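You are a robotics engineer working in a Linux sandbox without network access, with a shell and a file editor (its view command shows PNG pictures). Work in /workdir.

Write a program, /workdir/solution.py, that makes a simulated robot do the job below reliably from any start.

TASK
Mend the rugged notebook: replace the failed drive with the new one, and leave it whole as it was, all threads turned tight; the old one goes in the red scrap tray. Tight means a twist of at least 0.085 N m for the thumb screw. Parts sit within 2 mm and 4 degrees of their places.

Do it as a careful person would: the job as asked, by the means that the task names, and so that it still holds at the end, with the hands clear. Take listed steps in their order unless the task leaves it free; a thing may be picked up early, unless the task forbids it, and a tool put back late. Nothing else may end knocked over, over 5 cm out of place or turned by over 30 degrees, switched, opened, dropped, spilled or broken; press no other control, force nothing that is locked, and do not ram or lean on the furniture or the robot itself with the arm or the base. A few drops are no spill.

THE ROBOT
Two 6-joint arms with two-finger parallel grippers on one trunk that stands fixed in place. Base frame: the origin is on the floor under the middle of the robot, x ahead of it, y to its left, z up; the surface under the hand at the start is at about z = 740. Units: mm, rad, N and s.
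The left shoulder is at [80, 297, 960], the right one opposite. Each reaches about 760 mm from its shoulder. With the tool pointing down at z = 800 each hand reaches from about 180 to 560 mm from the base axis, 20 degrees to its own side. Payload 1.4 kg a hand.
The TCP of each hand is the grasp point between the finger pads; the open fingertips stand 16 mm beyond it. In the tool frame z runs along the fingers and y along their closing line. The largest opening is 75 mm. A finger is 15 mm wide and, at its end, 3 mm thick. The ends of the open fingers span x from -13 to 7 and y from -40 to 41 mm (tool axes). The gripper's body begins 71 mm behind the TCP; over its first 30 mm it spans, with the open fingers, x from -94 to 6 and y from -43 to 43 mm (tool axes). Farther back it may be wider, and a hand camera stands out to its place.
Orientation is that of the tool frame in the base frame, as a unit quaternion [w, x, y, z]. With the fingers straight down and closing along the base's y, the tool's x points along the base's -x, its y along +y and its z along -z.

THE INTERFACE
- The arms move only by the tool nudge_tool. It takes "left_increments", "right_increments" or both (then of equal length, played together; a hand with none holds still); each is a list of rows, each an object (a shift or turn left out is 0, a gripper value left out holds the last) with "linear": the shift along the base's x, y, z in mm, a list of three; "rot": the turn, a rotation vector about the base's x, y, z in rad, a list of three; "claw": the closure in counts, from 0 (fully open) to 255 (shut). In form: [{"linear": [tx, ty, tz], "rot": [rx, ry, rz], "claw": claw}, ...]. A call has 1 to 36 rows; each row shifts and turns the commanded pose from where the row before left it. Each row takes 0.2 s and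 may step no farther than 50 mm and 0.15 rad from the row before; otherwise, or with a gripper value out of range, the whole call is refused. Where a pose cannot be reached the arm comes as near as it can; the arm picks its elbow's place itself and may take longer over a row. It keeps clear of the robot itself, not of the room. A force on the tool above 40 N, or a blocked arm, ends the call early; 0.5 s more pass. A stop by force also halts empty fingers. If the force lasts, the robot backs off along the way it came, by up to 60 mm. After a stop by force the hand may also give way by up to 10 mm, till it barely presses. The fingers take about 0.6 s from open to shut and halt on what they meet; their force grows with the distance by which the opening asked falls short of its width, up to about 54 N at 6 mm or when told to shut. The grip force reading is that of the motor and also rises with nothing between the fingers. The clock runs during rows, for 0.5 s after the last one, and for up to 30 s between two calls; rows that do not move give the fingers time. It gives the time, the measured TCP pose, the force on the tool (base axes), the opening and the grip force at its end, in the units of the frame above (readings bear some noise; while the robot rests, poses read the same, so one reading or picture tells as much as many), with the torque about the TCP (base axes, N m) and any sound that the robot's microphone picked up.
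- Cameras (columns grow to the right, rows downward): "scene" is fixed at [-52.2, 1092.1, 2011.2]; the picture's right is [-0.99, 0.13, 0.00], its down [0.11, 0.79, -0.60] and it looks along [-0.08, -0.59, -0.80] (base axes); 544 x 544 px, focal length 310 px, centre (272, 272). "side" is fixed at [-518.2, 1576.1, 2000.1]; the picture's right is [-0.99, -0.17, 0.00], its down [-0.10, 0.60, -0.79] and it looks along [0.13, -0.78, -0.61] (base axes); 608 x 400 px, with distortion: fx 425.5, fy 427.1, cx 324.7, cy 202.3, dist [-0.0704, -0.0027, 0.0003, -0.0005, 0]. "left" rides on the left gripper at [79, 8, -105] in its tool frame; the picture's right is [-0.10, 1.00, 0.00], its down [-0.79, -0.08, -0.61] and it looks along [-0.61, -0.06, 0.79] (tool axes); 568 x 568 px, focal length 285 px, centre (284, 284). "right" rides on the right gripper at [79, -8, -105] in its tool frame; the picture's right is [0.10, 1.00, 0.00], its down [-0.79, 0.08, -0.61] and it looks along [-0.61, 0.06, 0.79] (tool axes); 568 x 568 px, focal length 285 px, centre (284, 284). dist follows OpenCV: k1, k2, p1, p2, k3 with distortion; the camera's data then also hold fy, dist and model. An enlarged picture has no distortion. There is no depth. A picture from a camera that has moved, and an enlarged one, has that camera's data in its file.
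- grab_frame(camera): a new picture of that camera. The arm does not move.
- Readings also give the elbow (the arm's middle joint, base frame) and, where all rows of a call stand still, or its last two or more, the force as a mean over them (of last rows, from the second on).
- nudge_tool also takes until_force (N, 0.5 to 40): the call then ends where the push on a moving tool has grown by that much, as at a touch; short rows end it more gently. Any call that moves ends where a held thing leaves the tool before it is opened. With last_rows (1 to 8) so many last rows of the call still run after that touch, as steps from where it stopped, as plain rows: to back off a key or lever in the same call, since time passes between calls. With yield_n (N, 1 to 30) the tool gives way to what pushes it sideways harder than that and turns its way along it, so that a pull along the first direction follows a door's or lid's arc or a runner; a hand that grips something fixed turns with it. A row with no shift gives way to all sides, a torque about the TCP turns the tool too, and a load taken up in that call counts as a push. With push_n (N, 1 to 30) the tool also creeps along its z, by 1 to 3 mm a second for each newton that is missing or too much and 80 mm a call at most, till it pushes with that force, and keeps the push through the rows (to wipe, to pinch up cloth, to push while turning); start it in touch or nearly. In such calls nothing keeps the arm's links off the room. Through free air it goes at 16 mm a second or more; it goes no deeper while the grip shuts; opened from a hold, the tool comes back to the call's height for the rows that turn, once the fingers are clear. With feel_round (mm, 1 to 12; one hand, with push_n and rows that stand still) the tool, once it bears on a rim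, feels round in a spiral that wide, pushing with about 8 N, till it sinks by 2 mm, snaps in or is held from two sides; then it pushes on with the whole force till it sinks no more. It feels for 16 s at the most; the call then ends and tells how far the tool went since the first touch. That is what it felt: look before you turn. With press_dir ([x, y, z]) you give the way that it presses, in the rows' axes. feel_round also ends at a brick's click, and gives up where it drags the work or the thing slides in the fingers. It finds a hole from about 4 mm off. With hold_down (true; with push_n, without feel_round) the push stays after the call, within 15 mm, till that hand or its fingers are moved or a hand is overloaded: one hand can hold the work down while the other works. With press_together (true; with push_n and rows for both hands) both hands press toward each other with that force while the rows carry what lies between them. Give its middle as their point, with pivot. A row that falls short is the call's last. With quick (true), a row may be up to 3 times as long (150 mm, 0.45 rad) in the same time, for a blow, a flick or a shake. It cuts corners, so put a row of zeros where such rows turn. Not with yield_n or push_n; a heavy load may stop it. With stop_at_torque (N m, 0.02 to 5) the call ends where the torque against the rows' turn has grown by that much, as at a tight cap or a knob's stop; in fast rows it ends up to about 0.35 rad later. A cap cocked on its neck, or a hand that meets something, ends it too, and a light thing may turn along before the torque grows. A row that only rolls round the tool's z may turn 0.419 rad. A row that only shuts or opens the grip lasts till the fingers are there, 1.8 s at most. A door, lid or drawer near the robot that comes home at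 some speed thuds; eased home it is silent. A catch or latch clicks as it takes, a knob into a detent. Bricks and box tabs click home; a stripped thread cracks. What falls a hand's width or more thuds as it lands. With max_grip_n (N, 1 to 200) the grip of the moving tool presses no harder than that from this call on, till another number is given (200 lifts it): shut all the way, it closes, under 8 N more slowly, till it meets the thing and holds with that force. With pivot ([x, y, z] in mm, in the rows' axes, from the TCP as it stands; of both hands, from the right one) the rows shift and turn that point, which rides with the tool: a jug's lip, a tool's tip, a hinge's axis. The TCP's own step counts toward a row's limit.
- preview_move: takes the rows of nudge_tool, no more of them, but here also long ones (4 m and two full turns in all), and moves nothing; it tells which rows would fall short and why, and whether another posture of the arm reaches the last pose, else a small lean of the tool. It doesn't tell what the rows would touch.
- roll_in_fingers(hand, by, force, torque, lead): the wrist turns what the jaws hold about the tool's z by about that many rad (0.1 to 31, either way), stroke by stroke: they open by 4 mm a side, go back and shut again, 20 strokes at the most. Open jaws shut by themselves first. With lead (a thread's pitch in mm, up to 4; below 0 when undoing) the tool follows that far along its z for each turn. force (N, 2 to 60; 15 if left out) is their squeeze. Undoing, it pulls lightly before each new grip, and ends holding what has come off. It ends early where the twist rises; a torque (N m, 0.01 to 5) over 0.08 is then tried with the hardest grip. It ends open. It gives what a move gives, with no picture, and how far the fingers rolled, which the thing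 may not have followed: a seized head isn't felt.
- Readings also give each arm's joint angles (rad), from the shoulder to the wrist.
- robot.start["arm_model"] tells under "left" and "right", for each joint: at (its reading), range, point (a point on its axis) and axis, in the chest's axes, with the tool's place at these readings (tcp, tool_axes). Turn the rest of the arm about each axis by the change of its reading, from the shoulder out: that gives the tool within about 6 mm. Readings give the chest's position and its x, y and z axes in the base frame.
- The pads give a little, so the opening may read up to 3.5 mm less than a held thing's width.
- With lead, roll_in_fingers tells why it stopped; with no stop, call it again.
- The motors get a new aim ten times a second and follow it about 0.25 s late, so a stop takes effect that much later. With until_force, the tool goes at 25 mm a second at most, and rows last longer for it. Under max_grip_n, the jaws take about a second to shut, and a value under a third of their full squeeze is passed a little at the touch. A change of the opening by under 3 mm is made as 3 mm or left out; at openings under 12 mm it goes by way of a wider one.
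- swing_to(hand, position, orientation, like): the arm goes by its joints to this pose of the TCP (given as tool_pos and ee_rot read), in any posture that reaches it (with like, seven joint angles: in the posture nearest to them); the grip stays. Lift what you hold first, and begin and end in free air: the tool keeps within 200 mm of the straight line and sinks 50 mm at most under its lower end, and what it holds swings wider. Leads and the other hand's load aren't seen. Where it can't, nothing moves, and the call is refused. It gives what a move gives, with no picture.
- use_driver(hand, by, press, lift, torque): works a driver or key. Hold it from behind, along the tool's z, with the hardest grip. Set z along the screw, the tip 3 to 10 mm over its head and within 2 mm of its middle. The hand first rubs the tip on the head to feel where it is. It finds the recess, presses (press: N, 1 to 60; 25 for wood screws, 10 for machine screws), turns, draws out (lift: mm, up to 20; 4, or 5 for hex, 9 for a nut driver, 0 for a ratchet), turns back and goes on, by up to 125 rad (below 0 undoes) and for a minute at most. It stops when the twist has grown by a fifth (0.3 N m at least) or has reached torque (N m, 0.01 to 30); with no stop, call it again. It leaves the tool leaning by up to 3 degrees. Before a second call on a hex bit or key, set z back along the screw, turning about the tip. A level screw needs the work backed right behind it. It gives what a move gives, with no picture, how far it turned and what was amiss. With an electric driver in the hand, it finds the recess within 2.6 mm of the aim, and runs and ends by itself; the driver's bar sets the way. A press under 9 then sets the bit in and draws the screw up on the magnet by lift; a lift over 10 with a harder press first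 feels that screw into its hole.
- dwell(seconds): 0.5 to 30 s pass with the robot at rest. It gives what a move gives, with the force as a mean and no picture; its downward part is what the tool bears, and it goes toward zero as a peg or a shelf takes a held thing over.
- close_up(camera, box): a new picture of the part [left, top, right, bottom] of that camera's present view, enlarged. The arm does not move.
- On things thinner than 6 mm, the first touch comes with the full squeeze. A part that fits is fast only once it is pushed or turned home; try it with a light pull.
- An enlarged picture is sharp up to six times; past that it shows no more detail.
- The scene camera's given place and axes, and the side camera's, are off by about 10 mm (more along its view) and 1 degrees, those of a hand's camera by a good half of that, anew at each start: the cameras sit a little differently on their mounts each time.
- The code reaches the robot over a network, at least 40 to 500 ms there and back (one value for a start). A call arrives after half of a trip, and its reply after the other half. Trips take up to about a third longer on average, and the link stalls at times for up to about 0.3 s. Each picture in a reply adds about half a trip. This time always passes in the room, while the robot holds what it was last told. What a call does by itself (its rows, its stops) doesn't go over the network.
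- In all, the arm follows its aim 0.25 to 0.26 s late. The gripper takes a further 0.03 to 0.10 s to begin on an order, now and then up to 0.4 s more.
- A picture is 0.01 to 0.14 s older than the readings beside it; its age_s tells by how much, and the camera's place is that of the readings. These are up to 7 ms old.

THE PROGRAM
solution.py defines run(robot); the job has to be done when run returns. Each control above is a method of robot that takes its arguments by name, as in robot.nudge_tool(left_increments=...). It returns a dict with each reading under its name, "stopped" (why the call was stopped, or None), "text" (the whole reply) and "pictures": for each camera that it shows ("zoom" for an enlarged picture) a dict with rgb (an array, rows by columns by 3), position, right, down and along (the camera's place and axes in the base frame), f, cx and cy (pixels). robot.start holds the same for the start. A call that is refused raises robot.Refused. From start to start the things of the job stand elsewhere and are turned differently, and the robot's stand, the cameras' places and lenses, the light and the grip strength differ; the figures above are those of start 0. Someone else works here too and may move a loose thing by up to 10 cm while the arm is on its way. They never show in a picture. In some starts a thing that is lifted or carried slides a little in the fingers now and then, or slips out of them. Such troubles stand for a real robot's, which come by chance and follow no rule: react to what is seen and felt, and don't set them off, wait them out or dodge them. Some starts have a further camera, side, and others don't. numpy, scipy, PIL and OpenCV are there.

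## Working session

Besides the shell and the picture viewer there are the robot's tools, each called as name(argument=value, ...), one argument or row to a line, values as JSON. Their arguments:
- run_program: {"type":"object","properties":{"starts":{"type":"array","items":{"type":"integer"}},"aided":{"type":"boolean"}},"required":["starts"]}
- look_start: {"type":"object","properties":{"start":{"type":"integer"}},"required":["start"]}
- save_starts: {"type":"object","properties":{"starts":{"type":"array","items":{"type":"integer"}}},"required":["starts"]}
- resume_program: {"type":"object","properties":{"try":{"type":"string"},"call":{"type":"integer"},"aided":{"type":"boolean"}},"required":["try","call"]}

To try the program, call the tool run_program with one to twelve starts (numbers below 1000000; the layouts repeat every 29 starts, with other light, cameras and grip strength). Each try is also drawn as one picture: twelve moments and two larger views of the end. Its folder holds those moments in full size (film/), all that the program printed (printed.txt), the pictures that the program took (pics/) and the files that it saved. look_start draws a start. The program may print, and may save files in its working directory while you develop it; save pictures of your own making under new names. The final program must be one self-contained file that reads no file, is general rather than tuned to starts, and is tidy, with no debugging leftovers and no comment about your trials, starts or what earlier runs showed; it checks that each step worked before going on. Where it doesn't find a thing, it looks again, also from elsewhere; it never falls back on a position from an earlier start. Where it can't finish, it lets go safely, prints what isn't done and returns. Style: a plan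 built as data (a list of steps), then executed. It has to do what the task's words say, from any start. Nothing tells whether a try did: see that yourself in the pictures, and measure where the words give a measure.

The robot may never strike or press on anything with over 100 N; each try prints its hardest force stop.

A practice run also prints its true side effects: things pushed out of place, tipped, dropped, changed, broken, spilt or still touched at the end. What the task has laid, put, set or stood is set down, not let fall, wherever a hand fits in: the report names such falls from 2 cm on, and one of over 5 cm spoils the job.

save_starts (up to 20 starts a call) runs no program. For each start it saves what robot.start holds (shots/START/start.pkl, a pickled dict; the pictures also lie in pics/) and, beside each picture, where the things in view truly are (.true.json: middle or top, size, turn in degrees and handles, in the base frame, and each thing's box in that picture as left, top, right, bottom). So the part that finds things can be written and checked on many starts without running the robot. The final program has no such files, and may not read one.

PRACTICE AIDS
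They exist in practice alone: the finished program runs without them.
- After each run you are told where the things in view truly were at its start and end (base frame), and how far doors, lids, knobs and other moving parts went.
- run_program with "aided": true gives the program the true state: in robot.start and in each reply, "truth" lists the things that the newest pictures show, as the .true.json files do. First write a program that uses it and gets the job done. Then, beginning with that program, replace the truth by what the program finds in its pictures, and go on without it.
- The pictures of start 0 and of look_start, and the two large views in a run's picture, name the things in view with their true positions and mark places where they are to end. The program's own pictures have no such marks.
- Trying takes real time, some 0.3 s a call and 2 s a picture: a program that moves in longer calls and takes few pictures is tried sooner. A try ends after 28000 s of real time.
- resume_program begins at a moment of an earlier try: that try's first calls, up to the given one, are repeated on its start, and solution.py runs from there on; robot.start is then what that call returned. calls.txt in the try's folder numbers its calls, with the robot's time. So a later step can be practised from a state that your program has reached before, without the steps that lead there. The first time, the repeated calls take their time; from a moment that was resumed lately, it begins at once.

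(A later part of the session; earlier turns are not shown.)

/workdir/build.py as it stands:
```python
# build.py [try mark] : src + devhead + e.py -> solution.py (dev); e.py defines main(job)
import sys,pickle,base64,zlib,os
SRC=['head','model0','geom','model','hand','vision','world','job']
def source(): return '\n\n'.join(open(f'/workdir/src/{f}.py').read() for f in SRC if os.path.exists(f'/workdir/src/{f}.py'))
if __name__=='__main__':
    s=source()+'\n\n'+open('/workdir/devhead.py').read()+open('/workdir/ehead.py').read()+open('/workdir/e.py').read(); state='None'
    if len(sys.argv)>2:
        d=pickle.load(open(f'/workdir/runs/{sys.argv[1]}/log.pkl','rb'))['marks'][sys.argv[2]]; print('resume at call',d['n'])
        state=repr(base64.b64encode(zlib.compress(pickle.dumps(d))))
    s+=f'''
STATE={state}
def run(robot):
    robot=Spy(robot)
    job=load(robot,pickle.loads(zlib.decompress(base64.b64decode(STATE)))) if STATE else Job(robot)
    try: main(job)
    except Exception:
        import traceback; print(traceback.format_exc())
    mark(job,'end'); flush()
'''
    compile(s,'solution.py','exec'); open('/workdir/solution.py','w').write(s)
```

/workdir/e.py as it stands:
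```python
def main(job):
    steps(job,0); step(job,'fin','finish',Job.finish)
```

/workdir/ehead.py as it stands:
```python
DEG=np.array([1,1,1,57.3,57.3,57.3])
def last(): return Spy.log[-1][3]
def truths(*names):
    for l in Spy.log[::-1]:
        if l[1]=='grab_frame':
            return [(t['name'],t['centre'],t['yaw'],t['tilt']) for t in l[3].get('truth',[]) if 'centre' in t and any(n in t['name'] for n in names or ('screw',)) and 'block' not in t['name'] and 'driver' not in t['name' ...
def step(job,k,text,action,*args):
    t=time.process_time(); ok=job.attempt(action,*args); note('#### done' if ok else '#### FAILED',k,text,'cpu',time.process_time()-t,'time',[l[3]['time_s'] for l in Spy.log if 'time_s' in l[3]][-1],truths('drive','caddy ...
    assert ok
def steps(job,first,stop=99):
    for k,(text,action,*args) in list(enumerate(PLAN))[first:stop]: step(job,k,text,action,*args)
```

```bash
cd /workdir && cat src/job.py | head -420
```

```text
# ---------------------------------------------------------------- the skills

QUARTER = np.pi / 2
PITCH, THREAD = 0.7, 5.0        # of a thumb screw: mm a turn, and how far it runs in at most
LOOSE, HEAD = 4.2, 12.8         # how high it stands when it is free, and its width in the jaws
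LIGHT, FIRM = 22, 200           # squeezes, N
TIGHT = 0.085 + 0.07            # N m: the twist that is asked for, and the wrist's friction
SWIVELS = (0, 0.3, -0.3, 0.6, -0.6)
DRIVE_GRIPS = (0, 0, 10.8), [(-QUARTER, 5.2), (QUARTER, 5.2), (0, 22), (np.pi, 22)]
GRIPS = {   # the spot that the fingertips reach down to; for each way of taking the thing, the hand's yaw and the width
    "battery": ((0, 0, 19.8), [(-QUARTER, 51.6), (QUARTER, 51.6)]),
    "cover": ((0, 0, 4.8), [(-QUARTER, 11.6), (QUARTER, 11.6), (0, 63.2), (np.pi, 63.2)]),
    "caddy": ((0, -39.4, 13.2), [(0, 5), (np.pi, 5)]),
    "old drive": DRIVE_GRIPS, "new drive": DRIVE_GRIPS,
    **dict.fromkeys(HOLES, ((0, 0, 1), [(yaw, HEAD) for yaw in SWIVELS]))}
UPRIGHT, SLANTED = (0.25, 0.35, 0.45, 0.0), (0.55, 0.65, 0.72, 0.8, 0.87, -0.2)      # tilts of the hand
ENTRY = {   # how far over its seat a part first meets it, and how far over it the part may rest till it is pressed home
    "battery": (18.5, 8), "cover": (5.5, 2.5), "caddy": (10, 2.5), "new drive": (6.5, 3)}
SINK = {"block": 8, "notebook": 3.8}    # how far a loose screw sinks into a hole
FEELERS = ((0, 0), (-1.2, 0), (0, 0), (1.2, 0), (0, 1), (0, -1), (-2.4, 0), (2.4, 0))     # ahead of the hand, and aside
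CLIPPED = ("battery", "old drive", "new drive")
RIM = (-52, -131, 46)       # where the other hand holds the notebook down
LEFT_AREA, RIGHT_AREA = (-60, 200), (-140, -220)    # beside the notebook: where parts wait, where they change hands
SAFE = BENCH + 75
ATTEMPTS = 8


class Unseen(Trouble):
    """A picture doesn't show a thing where it should be."""

    def __init__(self, part, hand):
        super().__init__(f"I don't see the {part.name} where it should be")
        self.part, self.hand = part, hand


class Grip(NamedTuple):
    """A way to hold a thing."""
    hand: Hand
    at: np.ndarray      # the tool's pose on the thing
    width: float
    upright: bool
    flaw: float         # how much less safely it holds than the best way
    ease: float = 0.5   # the reach that the arm has to spare

    @property
    def cost(self):
        return self.flaw - self.ease


def pinching(spot, yaw, tilt):
    """The tool pose whose fingertips reach down to a spot and close on what stands on it."""
    T = pointing((0, 0, 0), yaw, tilt)
    T[:3, 3] = np.array(spot) - [*apply(T, (0.5, 0, 12.5))[:2], apply(T, [(6, 0, 16), (-6, 0, 16)])[:, 2].min()]
    return T


class Job(World):

    # -- getting about

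    def fly(self, hand, T, opening=None):
        """Goes to pose T over everything that stands on the bench."""
        part = self.held(hand)
        low = apply(part.at, part.corners) if part else np.array([(0, 0, 20)])
        ends = [raised(end, max(SAFE - apply(end, low)[:, 2].min(), 0)) for end in (hand.pose, T)]
        stops = [stop for stop, before in zip([*ends, T], [hand.pose, *ends])
                 if norm(gap(stop, before) * [1, 1, 1, 99, 99, 99]) > 2]
        hand.travel(*stops, speed=110 if part else 170, opening=opening)

    def retire(self, hand):
        """Takes a hand out of the other's way."""
        T = pointing((310, 420 * hand.side, 980), 0, 0.2)
        if norm(gap(T, hand.pose)[:3]) > 30:
            self.fly(hand, T)

    def hover(self, hand, place, height=240, yaw=0.0, tilt=0.05):
        """Brings a hand high over a place on the bench, or as near to that as it can, leaning toward the place."""
        T = pointing((max(place[0] - 30, 260), place[1], BENCH + height), yaw, tilt)
        facing = placed(*place[:2], BENCH, hand.bearing(T))
        nearer = [facing @ pointing((-30 - 300 * lean, 0, height), 0, lean) for lean in (0.2, 0.35, 0.5, 0.7)]
        self.retire(hand.other)
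        self.fly(hand, next(filter(hand.ease, [T, *nearer]), nearer[-1]))

    def see(self, hand, *needed):
        for part in self.look(hand, *needed):
            raise Unseen(part, hand)

    def align(self, hand, part, aim, within, **where):
        """Looks and corrects in turn till the tool is at the pose that aim() gives."""
        for _ in range(4):
            before = aim()
            self.see(hand, part)
            was = hand.links
            miss = hand.settle(aim(), within, **where)
            note("  align", miss, gap(aim(), hand.pose) * DEG)
            if np.abs(hand.links - was).max() < 0.01 and norm(gap(aim(), before)[:3]) < 1:
                return

    # -- finding

    def calibrate(self, hand):
        """Finds how the camera truly sits on the gripper, from the fingertips before the wall."""
        for height, tilt in ((1080, 1.15), (1120, 1.25), (1150, 1.05)):
            hand.travel(pointing((380, 300 * hand.side, height), 0, tilt), speed=200)
            rays, tips = [], []
            for opening in (25, OPEN):
                hand.drive([], opening=opening, still=3)
                view = View(self.robot.close_up(camera=hand.name, box=[150, 130, 430, 410])["pictures"]["zoom"])
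                rays += [view.rays(pixel)[:2] for pixel in fingertips(view)]
                tips += [(6, side * (hand.opening / 2 + 1.57), 15.5) for side in (-1, 1)]

            def misses(step):
                at = apply(inv(moved(hand.mount, step)), tips)
                return np.r_[1400 * (at[:, :2] / at[:, 2:] - rays).ravel(), step[:3] / 6, step[3:] / 0.01]

            fit = least_squares(misses, np.zeros(6)) if len(rays) == len(tips) else None
            note("calibrate", fit and fit.cost, fit and fit.x * DEG)
            if fit and fit.cost < 20:
                hand.mount = moved(hand.mount, fit.x)
                return
        raise Trouble(f"I don't see the {hand.name} fingertips")

    def find(self, part, hand, place, within=300, levels=(BENCH,), poses=()):
        """Looks for a thing round a place, from one side after the other."""
        for offset in ((0, 0), (70, 0), (0, 110), (0, -110), (-70, 0), (120, 100), (120, -100)):
            self.hover(hand, np.add(place[:2], offset))
            if self.spot(part, hand, place, within, levels, poses):
                return
        raise Trouble(f"I don't find the {part.name}")

    def survey(self):
        for hand in self.hands:
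            self.calibrate(hand)
        self.notebook.at = pose()
        for name in SEATS.keys() - {"new drive"}:
            self.seat(self.parts[name], Site(self.notebook, SEATS[name]))
        self.find(self.notebook, self.left, (410, 190))
        for hand, x, y, *how in ((self.left, 20, 0, 160, 0, 0.2), (self.left, 30, 20, 120, -QUARTER, 0.25),
                                 (self.right, -70, -130, 190, 0.7, 0.3), (self.right, -10, -120, 110, 0.7, 0.7)):
            self.hover(hand, apply(self.notebook.at, (x, y, 0)), *how)
            self.see(hand, self.notebook)

    def sites(self, hand, area, part, yaws):
        """Free places on the bench for a thing, the nearest to an area first."""
        middle, bare, found = apply(self.notebook.at, (*area, 0)), 0, {}
        for ahead, aside in ((0, 160), (110, 110), (0, 50)):
            self.hover(hand, middle + (ahead, aside * hand.side, 0))
            points, seen = self.bare(hand, self.view(hand))
            bare = bare | seen
        if part.base is self.bench:
            bare[part.covers(points, 10)] = 1
        for yaw in yaws:
            outline = apply(placed(0, 0, 0, yaw), part.corners + 10 * np.sign(part.corners))[:, :2] / CELL + 40
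            footprint = cv2.fillConvexPoly(np.zeros((81, 81), np.uint8), cv2.convexHull(np.int32(outline.round())), 1)
            free = cv2.erode(bare, footprint)
            for at in points[free > 0][np.argsort(cv2.distanceTransform(free, cv2.DIST_L2, 3)[free > 0])]:
                found[yaw, at[0] // 30, at[1] // 30] = placed(*at[:2], 0, yaw + yaw_of(self.notebook.at))
        note("sites", len(found))
        return [Site(self.bench, T) for T in sorted(found.values(), key=lambda T: norm(T[:2, 3] - middle[:2]))[:100]]

    # -- taking

    def ease(self, grip, site):
        """How easily a hand comes down to a grip at a site; 0 if it can't, or not clear of the things round it."""
        T, things = site.pose @ grip.at, (part for part in self.parts.values() if part.base or part is self.bench)
        return 0 if any(part.nears(apply(T, HULL)) for part in things) else grip.hand.ease(T, 65)

    def grips(self, part, site, among=None):
        """The grips that suit a thing at a site, best first. On the notebook the left hand works, upright at clips."""
        spot, ways = GRIPS[part.name]
        if among is None:
            among = [Grip(hand, pinching(spot, yaw, tilt), width, tilt in UPRIGHT,
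                          1.6 * (tilt - UPRIGHT[0]) ** 2 + 0.5 * (width != ways[0][1]))
                     for hand, (yaw, width), tilt in product(self.hands, ways, UPRIGHT + SLANTED)]
        if site.base is self.notebook:
            among = [grip for grip in among if grip.hand is self.left and (grip.upright or part.name not in CLIPPED)]
        among = (grip._replace(ease=min(grip.ease, self.ease(grip, site))) for grip in among)
        return sorted((grip for grip in among if grip.ease), key=lambda grip: grip.cost)

    def route(self, part, sites):
        """Of the first few sites to which a hand can take a thing, the easiest, and the grip; None if there is none."""
        among = self.grips(part, part.site)
        routes = islice(((site, grip) for site in sites for grip in self.grips(part, site, among)[:1]), 4)
        return min(routes, key=lambda route: round(route[1].cost, 1), default=None)

    def stop(self, part, sites):
        """The site on the bench at which a thing is best gripped anew on its way to one of these sites."""
        legs = self.grips(part, part.site), next(filter(None, (self.grips(part, site) for site in sites)), [])
        stops = self.sites(self.right, RIGHT_AREA, part, np.arange(-1.5, 1.6, 0.5))
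        return sorted(stops, key=lambda stop: sum(min((grip.cost for grip in self.grips(part, stop, leg)), default=9)
                                                  for leg in legs) + norm(stop.at - stops[0].at) / 400)[:1]

    def sockets(self, base, T):
        """The sites for a screw at pose T on a thing: turned so that it faces the left arm, or more and more aside."""
        facing = self.left.bearing(base.at @ T) - yaw_of(base.at @ T)
        return [Site(base, T @ placed(0, 0, 0, facing + yaw)) for yaw in SWIVELS]

    def grasp(self, part, hand, grip, width):
        self.retire(hand.other)
        self.fly(hand, raised(part.at @ grip, 60), OPEN)
        self.see(hand, part)
        hand.travel(raised(part.at @ grip, 20), speed=70)
        self.align(hand, part, lambda: raised(part.at @ grip, 18), 1.0)
        hand.press(part.at @ grip, 0 if part.name in HOLES else 1, 25, width + 12)
        hand.arrive(part.at @ grip, 2.5)
        note("  at grip", gap(hand.pose, part.at @ grip) * DEG, hand.force)
        if part.name in HOLES:
            self.look(hand, part.base)
        hand.jaws(0, LIGHT if part.name in HOLES else FIRM)
        note("  shut", hand.opening, gap(hand.pose, part.at @ grip) * DEG)
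        require(-3.5 < hand.opening - width < 1.5, f"the fingers have missed the {part.name}")
        self.attach(part, hand)
        hand.heard = ""
        if part.hidden:
            self.define(part, pose(gap(part.at, inv(grip))[:3] * [1, 0, 1]) @ inv(grip), 0, np.zeros(6), hand)
            note("  in hand", gap(part.at, inv(grip))[:3])
        else:
            self.look(hand)

    def lift(self, part):
        """Lifts a thing that should be free; one that is still held isn't forced."""
        hand, start = part.hand, part.hand.pose
        if part.origin.base is self.notebook:
            hand.drive(hand.line(raised(start, 16), 20), 0, still=2)
            note("  lifted", gap(hand.pose, start) * DEG, hand.force)
            if hand.pose[2, 3] < start[2, 3] + 4:
                hand.press(start, 0)
                self.release(part, part.origin)
                if part.name in HOLES:
                    self.undo(part.name)
                raise Trouble(f"the {part.name} doesn't come up")
        hand.drive(hand.line(raised(start, 35), 30), 0, still=1)
        hand.expect_load(2)

    def pull(self, part):
        """Pulls a clipped part straight up, while the other hand holds the notebook down."""
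        hand, other = part.hand, part.hand.other
        hold = pinching(RIM, other.bearing(self.notebook.at @ pose(RIM)) - yaw_of(self.notebook.at) - 0.1, 0.85)
        other.jaws(0)
        self.fly(other, self.notebook.at @ moved(hold, (-30, -35, 40)))
        self.look(other, self.notebook)
        other.travel(raised(self.notebook.at @ hold, 12), raised(self.notebook.at @ hold, 7), speed=60)
        other.settle(raised(self.notebook.at @ hold, 5), 2.5)
        other.press(self.notebook.at @ hold, 20)
        note("  holding", gap(other.pose, self.notebook.at @ hold) * DEG, other.force)
        start = hand.pose
        try:
            hand.drive(hand.line(raised(start, 65), 25), 0, still=2)
            note("  pulled", gap(hand.pose, start) * DEG, hand.force)
            if hand.pose[2, 3] < start[2, 3] + 40:
                hand.press(start, 0)
                raise Trouble(f"the {part.name} doesn't come out")
        finally:
            other.press(self.notebook.at @ hold, 0, start=20)
            other.travel(raised(self.notebook.at @ hold, 12), self.notebook.at @ moved(hold, (-30, -35, 40)), speed=80)
            self.retire(other)
            self.loosen(self.notebook, 1)
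        hand.expect_load(2)

    # -- putting

    def holding(self, part, site, height=0):
        """The tool's pose with a held thing so high over a site."""
        return raised(site.pose, height) @ inv(part.at)

    def release(self, part, site):
        hand = part.hand
        self.rest(part, site.base, apply(site.at, part.corners)[:, 2].min())
        self.withdraw(hand)

    def withdraw(self, hand):
        hand.jaws(hand.opening + 13)
        hand.expect_load(0)
        hand.drive(hand.line(raised(hand.pose, 25), 50), still=1)
        hand.travel(raised(hand.pose, 25), opening=OPEN)

    def put(self, part, site):
        """Sets a held thing down."""
        hand = part.hand
        self.fly(hand, self.holding(part, site, 45))
        self.see(hand, part, *({site.base} - {self.bench}))
        hand.travel(self.holding(part, site, 25), speed=50)
        self.look(hand)
        hand.settle(self.holding(part, site, 22), 2, point=part.at[:3, 3])
        hand.press(self.holding(part, site), 2, 25)
        note("  put", gap(hand.pose, self.holding(part, site)) * DEG, hand.force)
        require(gap(hand.pose, self.holding(part, site))[2] < 6, f"the {part.name} doesn't come down to its place")
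        self.release(part, site)
        self.see(hand, part)

    def offset(self, part, seat):
        """How far a part lies beside a seat, and how high over it its highest corner is."""
        T = inv(seat.pose) @ part.pose
        note("  offset", gap(T, pose()) * DEG, apply(T, part.corners)[:, 2].max())
        return norm(T[:2, 3]), apply(T, part.corners)[:, 2].max()

    def depth(self, part, seat):
        """How far a held part, which may have nudged what it goes into, has still to go down."""
        nudge = 1 if part.name in HOLES else 0.2
        self.loosen(seat.base, nudge)
        self.look(part.hand)
        self.loosen(seat.base, nudge)
        return self.offset(part, seat)[1]

    def around(self, part, seat, height):
        """The sites, so high over a seat, at which a held part is tried one after the other."""
        aside = (seat.at @ inv(part.at))[:3, 1] * [1, 1, 0]
        ahead = np.cross(aside, (0, 0, 1))
        return [Site(seat.base, moved(seat.at, a * ahead + b * aside + (0, 0, height))) for a, b in FEELERS]

    def lower(self, part, seat):
        """Lowers a held part into its seat."""
        hand, (entry, proud) = part.hand, ENTRY[part.name]
        self.fly(hand, self.holding(part, seat, entry + 25))
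        self.see(hand, seat.base, part)
        for site in self.around(part, seat, 0):
            hand.travel(self.holding(part, site, entry + 4), speed=40)
            self.align(hand, part, lambda: self.holding(part, site, entry + 3), 0.7,
                       span=np.abs(part.corners).max(), point=part.at[:3, 3])
            hand.press(self.holding(part, site, entry - 4), 1, 15)
            if self.depth(part, seat) < entry - 1.5:
                hand.press(self.holding(part, site), 3, 15)
                if self.depth(part, seat) < proud:
                    return
        raise Trouble(f"the {part.name} doesn't go into its seat")

    def probe(self, screw, site, depth):
        """Lets a held screw down onto a site, and so much deeper if it can; tells how far it still had to go."""
        hand, point, end = screw.hand, screw.at[:3, 3], Site(site.base, raised(site.at, -depth))
        way = hand.sweep(point) / hand.sweep(point)[2]
        hand.travel(moved(self.holding(screw, site), 6 * way), speed=40)
        self.align(hand, site.base, lambda: moved(self.holding(screw, site), 5 * way), 0.5,
                   span=7, point=point, way=way)
        hand.dip(gap(screw.pose, site.pose)[2] + 2, point)
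        hand.press(self.holding(screw, end), 3, 15)
        return self.depth(screw, end)

    def plant(self, screw, seat):
        """Sticks a held screw into a hole. A touch beside that first tells how far it stands out of the fingers."""
        hand, entry = screw.hand, SINK[seat.base.name]
        self.fly(hand, self.holding(screw, seat, entry + 25))
        self.see(hand, seat.base)
        height = self.probe(screw, Site(seat.base, moved(seat.at, (0, -7, entry))), 0)
        require(abs(height) < 6, f"the {screw.name} doesn't stand upright in the fingers")
        screw.at = inv(hand.pose) @ raised(screw.pose, -height)
        for site in self.around(screw, seat, entry):
            if self.probe(screw, site, entry) < entry / 2:
                return
        raise Trouble(f"the {screw.name} doesn't go into its hole")

    def insert(self, part, seat):
        """Sets a held part into its seat; one that clips in is pressed, harder and harder, till it is heard to snap."""
        hand = part.hand

        def unlatched(_=None):
            return part.name in CLIPPED and "snap" not in hand.heard

        if "snap" not in hand.heard:
            (self.plant if part.name in HOLES else self.lower)(part, seat)
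        for force in takewhile(unlatched, (16, 24, 31)):
            hand.press(self.holding(part, seat), force)
            note("  pressed", force, gap(hand.pose, self.holding(part, seat)) * DEG, hand.force, hand.heard)
            hand.press(self.holding(part, seat), 0, start=force)
        self.release(part, seat)
        require(not unlatched(), f"the {part.name} hasn't snapped home")
        self.loosen(seat.base, 0.5)
        self.see(hand, part)
        beside, over = self.offset(part, seat)
        require(beside < (2 if seat.base is self.notebook else 3.5) and over < 2, f"the {part.name} doesn't sit right")

    def carry(self, part, sites):
        """Takes a thing to the first of these sites that suits; goes on with one that is on its way already."""
        if part.hand is None:
            route = self.route(part, sites)
            require(route, f"I find no way for the {part.name}")
            part.goal, grip = route
            note("route", part.name, grip.hand.name, grip.width, np.arccos(-grip.at[2, 2]), grip.ease, part.goal.base.name, part.goal.at[:3, 3], yaw_of(part.goal.at))
            clipped = part.name in CLIPPED and self.seated(part, 10)
            self.grasp(part, grip.hand, grip.at, grip.width)
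            (self.pull if clipped else self.lift)(part)
        (self.insert if part.goal.base.name in SINK else self.put)(part, part.goal)

    def seated(self, part, within):
        """Whether a part lies this near to its seat in the notebook."""
        return part.base is self.notebook and norm(gap(part.at, self.notebook.at @ SEATS[part.name])[:3]) < within

    def deliver(self, part, sites):
        """Takes a thing to one of these sites; where that can't be done in one go, by way of a stop on the bench."""
        if part.goal.base is self.bench if part.hand else not self.route(part, sites):
            self.carry(part, [] if part.hand else self.stop(part, sites))
        self.carry(part, sites)

    # -- screws

    def stroke(self, hand, seat):
        """The tilt, and the yaws from and to, with which the hand turns a screw farthest in one stroke."""
        bearing, best = hand.bearing(seat) - yaw_of(seat), (0,)
        for tilt in (0.25, 0.35, 0.45, 0.55, 0.65, 0.72):
            ends = []
            for way in SIDES:
                yaws = bearing + way * np.arange(0, 1.55, 0.1)
                ends += list(takewhile(lambda yaw: hand.ease(seat @ pinching((0, 0, 20), yaw, tilt)) > 0.12, yaws))[-1:]
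            if ends:
                best = max(best, (ends[0] - ends[1] - 1.5 * tilt, tilt, ends[1], ends[0]))
        require(best[0] > 0, "a screw is out of reach")
        return best[1:]

    def work(self, screw, way):
        """Turns a thumb screw, stroke by stroke: out till it is free (way 1), or in till it is tight (way -1)."""
        hand = self.left
        self.retire(self.right)
        tilt, *ends = self.stroke(hand, self.notebook.at @ SEATS[screw.name])
        begin, end = ends[::way]
        note("stroke", tilt, begin, end)

        def grip(yaw, height):
            return self.notebook.at @ SEATS[screw.name] @ pinching((0, 0, 1 + height), yaw, tilt)

        def arc(first, last, height, pace, hop=0):
            shares = np.linspace(0, 1, int(abs(last - first) / pace) + 2)[1:]
```

```bash
cd /workdir && sed -n 420,700p src/job.py; cat src/main.txt
```

```text
            shares = np.linspace(0, 1, int(abs(last - first) / pace) + 2)[1:]
            heights = height + hop * np.abs(np.sin(np.pi * shares)) ** 0.5
            return hand.track(map(grip, first + (last - first) * shares, heights))

        def inspect(first, *others):
            halfway = self.sockets(self.notebook, raised(SEATS[screw.name], THREAD / 2))[0]
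            self.seat(screw, halfway, (0.7, 0.7, 3, 0.05, 0.05, 0.01))
            hand.travel(grip(first, 24), opening=50)
            for last, yaw in zip((first, *others), others):
                self.see(hand, self.notebook)
                hand.drive(arc(last, yaw, 24, 0.28), still=3, quick=True)
            self.see(hand, screw)
            note("  screw", gap(screw.at, self.notebook.at @ SEATS[screw.name]) * DEG, truths())
            return (inv(self.notebook.at @ SEATS[screw.name]) @ screw.at)[2, 3]

        def turn(height, squeeze, share=1.0):
            quick, last = bool(0.3 < height < THREAD - 1.2), begin + share * (end - begin)
            hand.arrive(grip(begin, height), 2.8)
            hand.drive(arc(begin, last, height, 0.28 if quick else 0.14), pushes=2.5, opening=0, still=1,
                       max_grip_n=squeeze, quick=quick)
            width, twist = hand.opening, hand.torque[2]
            note("  turn" if way > 0 else "  screwed", height, squeeze, width, twist, gap(hand.pose, grip(last, height))[:3])
            require(abs(width - HEAD) < 2, f"the fingers have missed the {screw.name}")
            hand.drive(arc(last, begin, height, 0.28, 3), opening=26, still=1, quick=True)
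            note("     back", gap(hand.pose, grip(begin, height))[:3])
            return twist

        self.fly(hand, grip(end, 24))
        height = np.clip(inspect(end, (begin + end) / 2, begin) * (1 if way > 0 else 1.4), 0, THREAD)
        strokes = int(((THREAD - height if way > 0 else height) / PITCH + 0.3) * 2 * np.pi / abs(end - begin)) + 1
        hand.settle(grip(begin, 20), 1.2)
        hand.drive(hand.line(grip(begin, height), 30), opening=26, still=1)
        if way > 0:
            turn(height, FIRM, 0.6)
        for _ in range(strokes):
            height = np.clip(height + (end - begin) / 2 / np.pi * PITCH, 0, THREAD)
            turn(height, LIGHT)
        if way < 0:
            hard = (share for share in (0.6, 0.7, 0.8) * 4 if turn(0, FIRM, share) > TIGHT)
            require(next(hard, None) and next(hard, None), f"the {screw.name} doesn't get tight")
        hand.drive(hand.line(grip(begin, 24), 50), still=1)
        height = inspect(begin, end)
        require(height > THREAD / 2 if way > 0 else height < 1.5, f"the {screw.name} hasn't run its whole way")

    # -- the steps of the plan

    def undo(self, name):
        self.work(self.parts[name], 1)

    def tighten(self, name):
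        screw = self.parts[name]
        if not self.seated(screw, THREAD + 3):
            self.deliver(screw, self.sockets(self.notebook, raised(SEATS[name], LOOSE)))
        self.work(screw, -1)

    def stow(self, name):
        self.carry(self.parts[name], self.sockets(self.parts["block"], placed(0, HOLES[name], 16)))

    def remove(self, name):
        part = self.parts[name]
        self.carry(part, [] if part.hand else self.sites(self.left, LEFT_AREA, part, (QUARTER, 0)))

    def stack(self, name, other):
        spots = [placed(0, y, 3.6, yaw) for yaw in (-QUARTER, 0, QUARTER, np.pi) for y in (75, -75)]
        self.carry(self.parts[name], [Site(self.parts[other], T) for T in spots])

    def seek(self, name, place):
        self.find(self.parts[name], self.right, apply(self.notebook.at, (*place, 0)))

    def install(self, name):
        self.deliver(self.parts[name], [Site(self.notebook, SEATS[name])])

    def scrap(self, name):
        """Lays a thing in the tray: flat in its middle or, for want of reach, toward a corner, its near edge first."""
        part, tray = self.parts[name], self.parts["tray"]
        spots = [placed(0, 0, 4, side) @ pose((x - 34, y, 0), (0, -tip, 0)) @ placed(34, 0, 0, yaw)
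                 for x, y, tip in ((0, 0, 0), *((7 * tip - 11, -15, tip) for tip in (0, 0.2, 0.4, 0.48, 0.56)))
                 for side, yaw in product((0, np.pi), repeat=2)]
        if part.base is not tray:
            self.deliver(part, [Site(tray, T) for T in spots])

    def confirm(self, name):
        """Looks whether a scrapped thing is still where it was laid."""
        self.hover(self.right, self.parts[name].pose[:3, 3])
        self.see(self.right, self.parts[name])
        self.scrap(name)

    def finish(self):
        """Sets back what a hand still holds, and takes both hands clear."""
        for hand in sorted(self.hands, key=lambda hand: hand.pose[2, 3]):
            part = self.held(hand)
            if part:
                self.fly(hand, self.holding(part, part.origin, 25))
                hand.press(self.holding(part, part.origin), 2)
                self.release(part, part.origin)
            elif hand.pose[2, 3] < SAFE:
                self.withdraw(hand)
            self.retire(hand)

    # -- mishaps

    def recover(self, trouble):
        """Frees the hands, and looks for what has slipped out of them or isn't where it was."""
        for hand in self.hands:
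            hand.drive([], still=2)
            part = self.held(hand)
            if part and hand.opening < 2:
                self.drop(part)
            elif part and norm(gap(hand.pose, self.holding(part, part.origin))[:3]) < 6:
                self.release(part, part.origin)
            elif not part and hand.pose[2, 3] < SAFE:
                self.withdraw(hand)
        if isinstance(trouble, Unseen):
            part, hand = trouble.part, trouble.hand
            if part.hand:
                self.loosen(part, 6)
            elif part.base is not self.bench:
                self.find(part.base, hand, part.base.at[:3, 3], 150)
            if part.base is self.bench or part.base and part.name not in HOLES and self.look(hand, part):
                self.find(part, hand, part.at[:3, 3], 150, {BENCH, round(part.at[2, 3] / 3 - BENCH / 3) * 3 + BENCH})

    def drop(self, part):
        """Looks for a thing that has slipped out of the fingers, below where that happened."""
        hand, fell, origin = part.hand, part.pose, part.origin.pose
        if part.name in HOLES:
            self.seat(part, min(part.origin, part.goal, key=lambda site: norm(gap(site.pose, fell)[:3])))
            return self.withdraw(hand)
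        self.suppose(part, placed(*fell[:2, 3], BENCH, yaw_of(fell)), hand, True)
        self.withdraw(hand)
        middle = (fell[:3, 3] + origin[:3, 3]) / 2
        self.find(part, hand, middle, norm(fell[:3, 3] - middle) + 80, (BENCH + 10, BENCH + 38), [raised(origin, 3)])

    def attempt(self, action, *arguments):
        """Does a step of the plan, anew after each mishap; tells whether it is done."""
        trouble = None
        for _ in range(ATTEMPTS):
            try:
                if trouble:
                    self.recover(trouble)
                action(self, *arguments)
                return True
            except (Trouble, self.robot.Refused, ValueError, IndexError) as mishap:
                print(mishap)
                mark(self, f"trouble{Spy.n}")
                trouble = mishap
        return False


PLAN = [
    ("find the notebook", Job.survey),
    ("find the screw block", Job.seek, "block", (-25, -265)),
    ("take out the battery", Job.remove, "battery"),
    ("undo the cover's left screw", Job.undo, "left screw"),
    ("put the left screw in the block", Job.stow, "left screw"),
    ("undo the cover's right screw", Job.undo, "right screw"),
    ("put the right screw in the block", Job.stow, "right screw"),
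    ("take off the cover", Job.remove, "cover"),
    ("undo the caddy's screw", Job.undo, "inner screw"),
    ("put the caddy's screw in the block", Job.stow, "inner screw"),
    ("take off the caddy and lay it on the cover", Job.stack, "caddy", "cover"),
    ("find the new drive", Job.seek, "new drive", (-140, -280)),
    ("find the scrap tray", Job.seek, "tray", (60, -300)),
    ("put the failed drive in the tray", Job.scrap, "old drive"),
    ("fit the new drive", Job.install, "new drive"),
    ("fit the caddy", Job.install, "caddy"),
    ("fit the caddy's screw and tighten it", Job.tighten, "inner screw"),
    ("fit the cover", Job.install, "cover"),
    ("fit the cover's left screw and tighten it", Job.tighten, "left screw"),
    ("fit the cover's right screw and tighten it", Job.tighten, "right screw"),
    ("fit the battery", Job.install, "battery"),
    ("see that the failed drive is still in the tray", Job.confirm, "old drive"),
]
def run(robot):
    job, steps = Job(robot), list(PLAN)
    while steps and job.attempt(*steps[0][1:]):
        steps.pop(0)
    if not job.attempt(Job.finish):
        steps.append(("let go and take the hands clear",))
    print("Not done: " + "; ".join(step[0] for step in steps) if steps else "The notebook is mended.")
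```

```bash
cd /workdir && ls runs/049_start80/pics | grep png | tail -32; cat sh2.py; ls runs/049_start62/pics | grep png | tail -40
```

```text
553_left.png
557_left.png
562_left.png
567_left.png
571_left.png
573_left.png
577_left.png
579_left.png
581_left.png
583_left.png
586_left.png
592_left.png
594_left.png
599_left.png
601_left.png
609_left.png
614_left.png
618_left.png
621_left.png
623_left.png
625_left.png
633_left.png
637_left.png
639_left.png
641_left.png
649_left.png
652_left.png
654_left.png
656_left.png
668_left.png
671_left.png
673_left.png
# sh2.py k cols start:n ... (run prefix in env R) : overlays after the fit
exec(open("/workdir/dev.py").read())
k=float(sys.argv[1]); cols=int(sys.argv[2]); ims=[]; Ls={}
for a in sys.argv[3:]:
    s,n=a.split(':'); run=os.environ.get('R','043')+'_start'+s; L=Ls[run]=Ls.get(run) or runlog(run)
    job,hand,v=getview(run,int(n),L); met=job.fit(hand,v) if not os.environ.get('NOFIT') else {}; print(a,_f(met))
    ims.append(cv2.resize(overlay(job,hand,v,2,[] if os.environ.get('RAW') else None),None,fx=k/2,fy=k/2,interpolation=cv2.INTER_AREA))
while len(ims)%cols: ims.append(0*ims[0])
save(np.vstack([np.hstack(ims[i:i+cols]) for i in range(0,len(ims),cols)]))
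353_left.png
356_left.png
358_left.png
395_left.png
397_left.png
399_left.png
401_left.png
404_left.png
407_left.png
413_left.png
415_left.png
424_left.png
432_left.png
434_left.png
439_left.png
444_left.png
446_left.png
448_left.png
450_left.png
454_left.png
456_left.png
458_left.png
462_left.png
464_left.png
466_left.png
471_left.png
473_left.png
475_left.png
479_left.png
481_left.png
483_left.png
487_left.png
489_left.png
491_left.png
495_left.png
497_left.png
499_left.png
503_left.png
505_left.png
507_left.png
```

```bash
cd /workdir && cat > tile.py <<'E'
import sys,cv2,numpy as np,glob,os
run=sys.argv[1]; cols=int(sys.argv[2]); k=float(sys.argv[3]); crop=[int(x) for x in sys.argv[4].split(',')]
ims=[]
for n in sys.argv[5:]:
    f=glob.glob(f'runs/{run}/pics/{int(n):03d}_*.png')[0]
    im=cv2.imread(f)[crop[1]:crop[3],crop[0]:crop[2]]
    im=cv2.resize(im,None,fx=k,fy=k,interpolation=cv2.INTER_CUBIC)
    cv2.putText(im,n,(5,20),0,0.7,(0,255,255),2); ims.append(im)
while len(ims)%cols: ims.append(0*ims[0])
cv2.imwrite('t.png',np.vstack([np.hstack(ims[i:i+cols]) for i in range(0,len(ims),cols)]))
E
ls runs/049_start80/pics | grep png | tail -48 | tr '\n' ' '; python tile.py 049_start80 4 1.6 160,150,420,410 539 545 547 553 557 562 567 571 573 577 579 581 583 586 592 594 2>&1 | tail -3
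```

```text
496_left.png 501_left.png 504_left.png 506_left.png 508_left.png 510_left.png 515_left.png 517_left.png 519_left.png 521_left.png 527_left.png 529_left.png 533_left.png 542_left.png 544_left.png 551_left.png 553_left.png 557_left.png 562_left.png 567_left.png 571_left.png 573_left.png 577_left.png 579_left.png 581_left.png 583_left.png 586_left.png 592_left.png 594_left.png 599_left.png 601_left.png 609_left.png 614_left.png 618_left.png 621_left.png 623_left.png 625_left.png 633_left.png 637_left.png 639_left.png 641_left.png 649_left.png 652_left.png 654_left.png 656_left.png 668_left.png 671_left.png 673_left.png     f=glob.glob(f'runs/{run}/pics/{int(n):03d}_*.png')[0]
      ~~~~~~~~~~~~~~~~~~~~~~~~~~~~~~~~~~~~~~~~~~~~~~~~^^^
IndexError: list index out of range
```

```bash
cd /workdir && python tile.py 049_start80 4 1.6 160,150,420,410 567 571 573 577 579 581 583 586 592 594 599 601 609 614 618 621 2>&1 | tail -3
```

```text
(no output)
```

View /workdir/t.png

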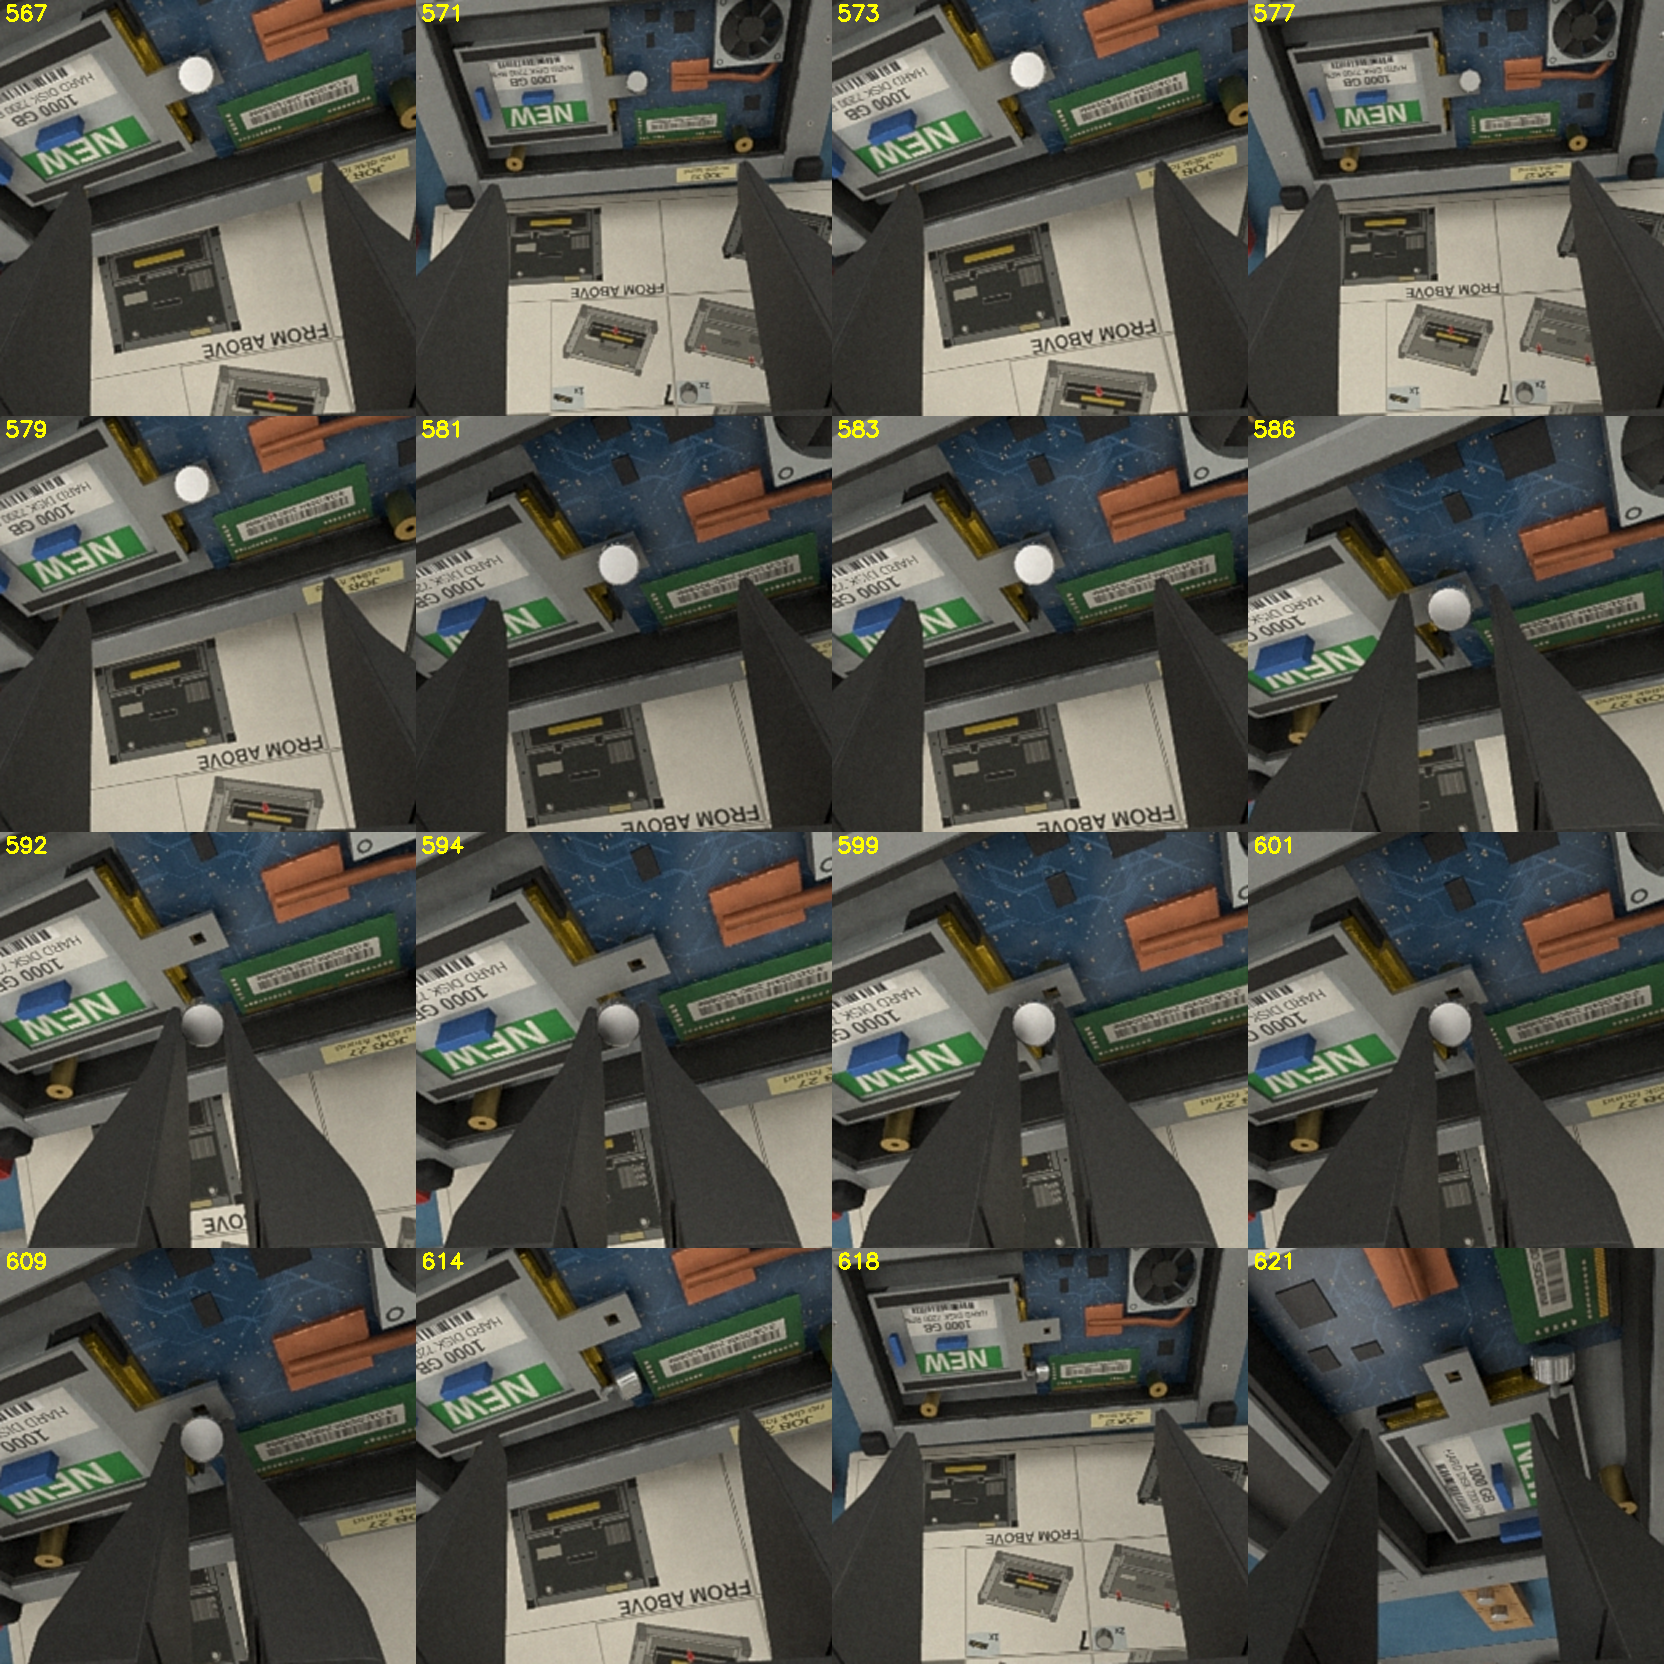

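```bash
cd /workdir && python tile.py 049_start80 4 1.6 160,150,420,410 501 504 506 508 510 515 517 519 521 527 529 533 542 544 551 553 557 562 567 571 2>&1 | tail -3; python build.py
```

```text
(no output)
```

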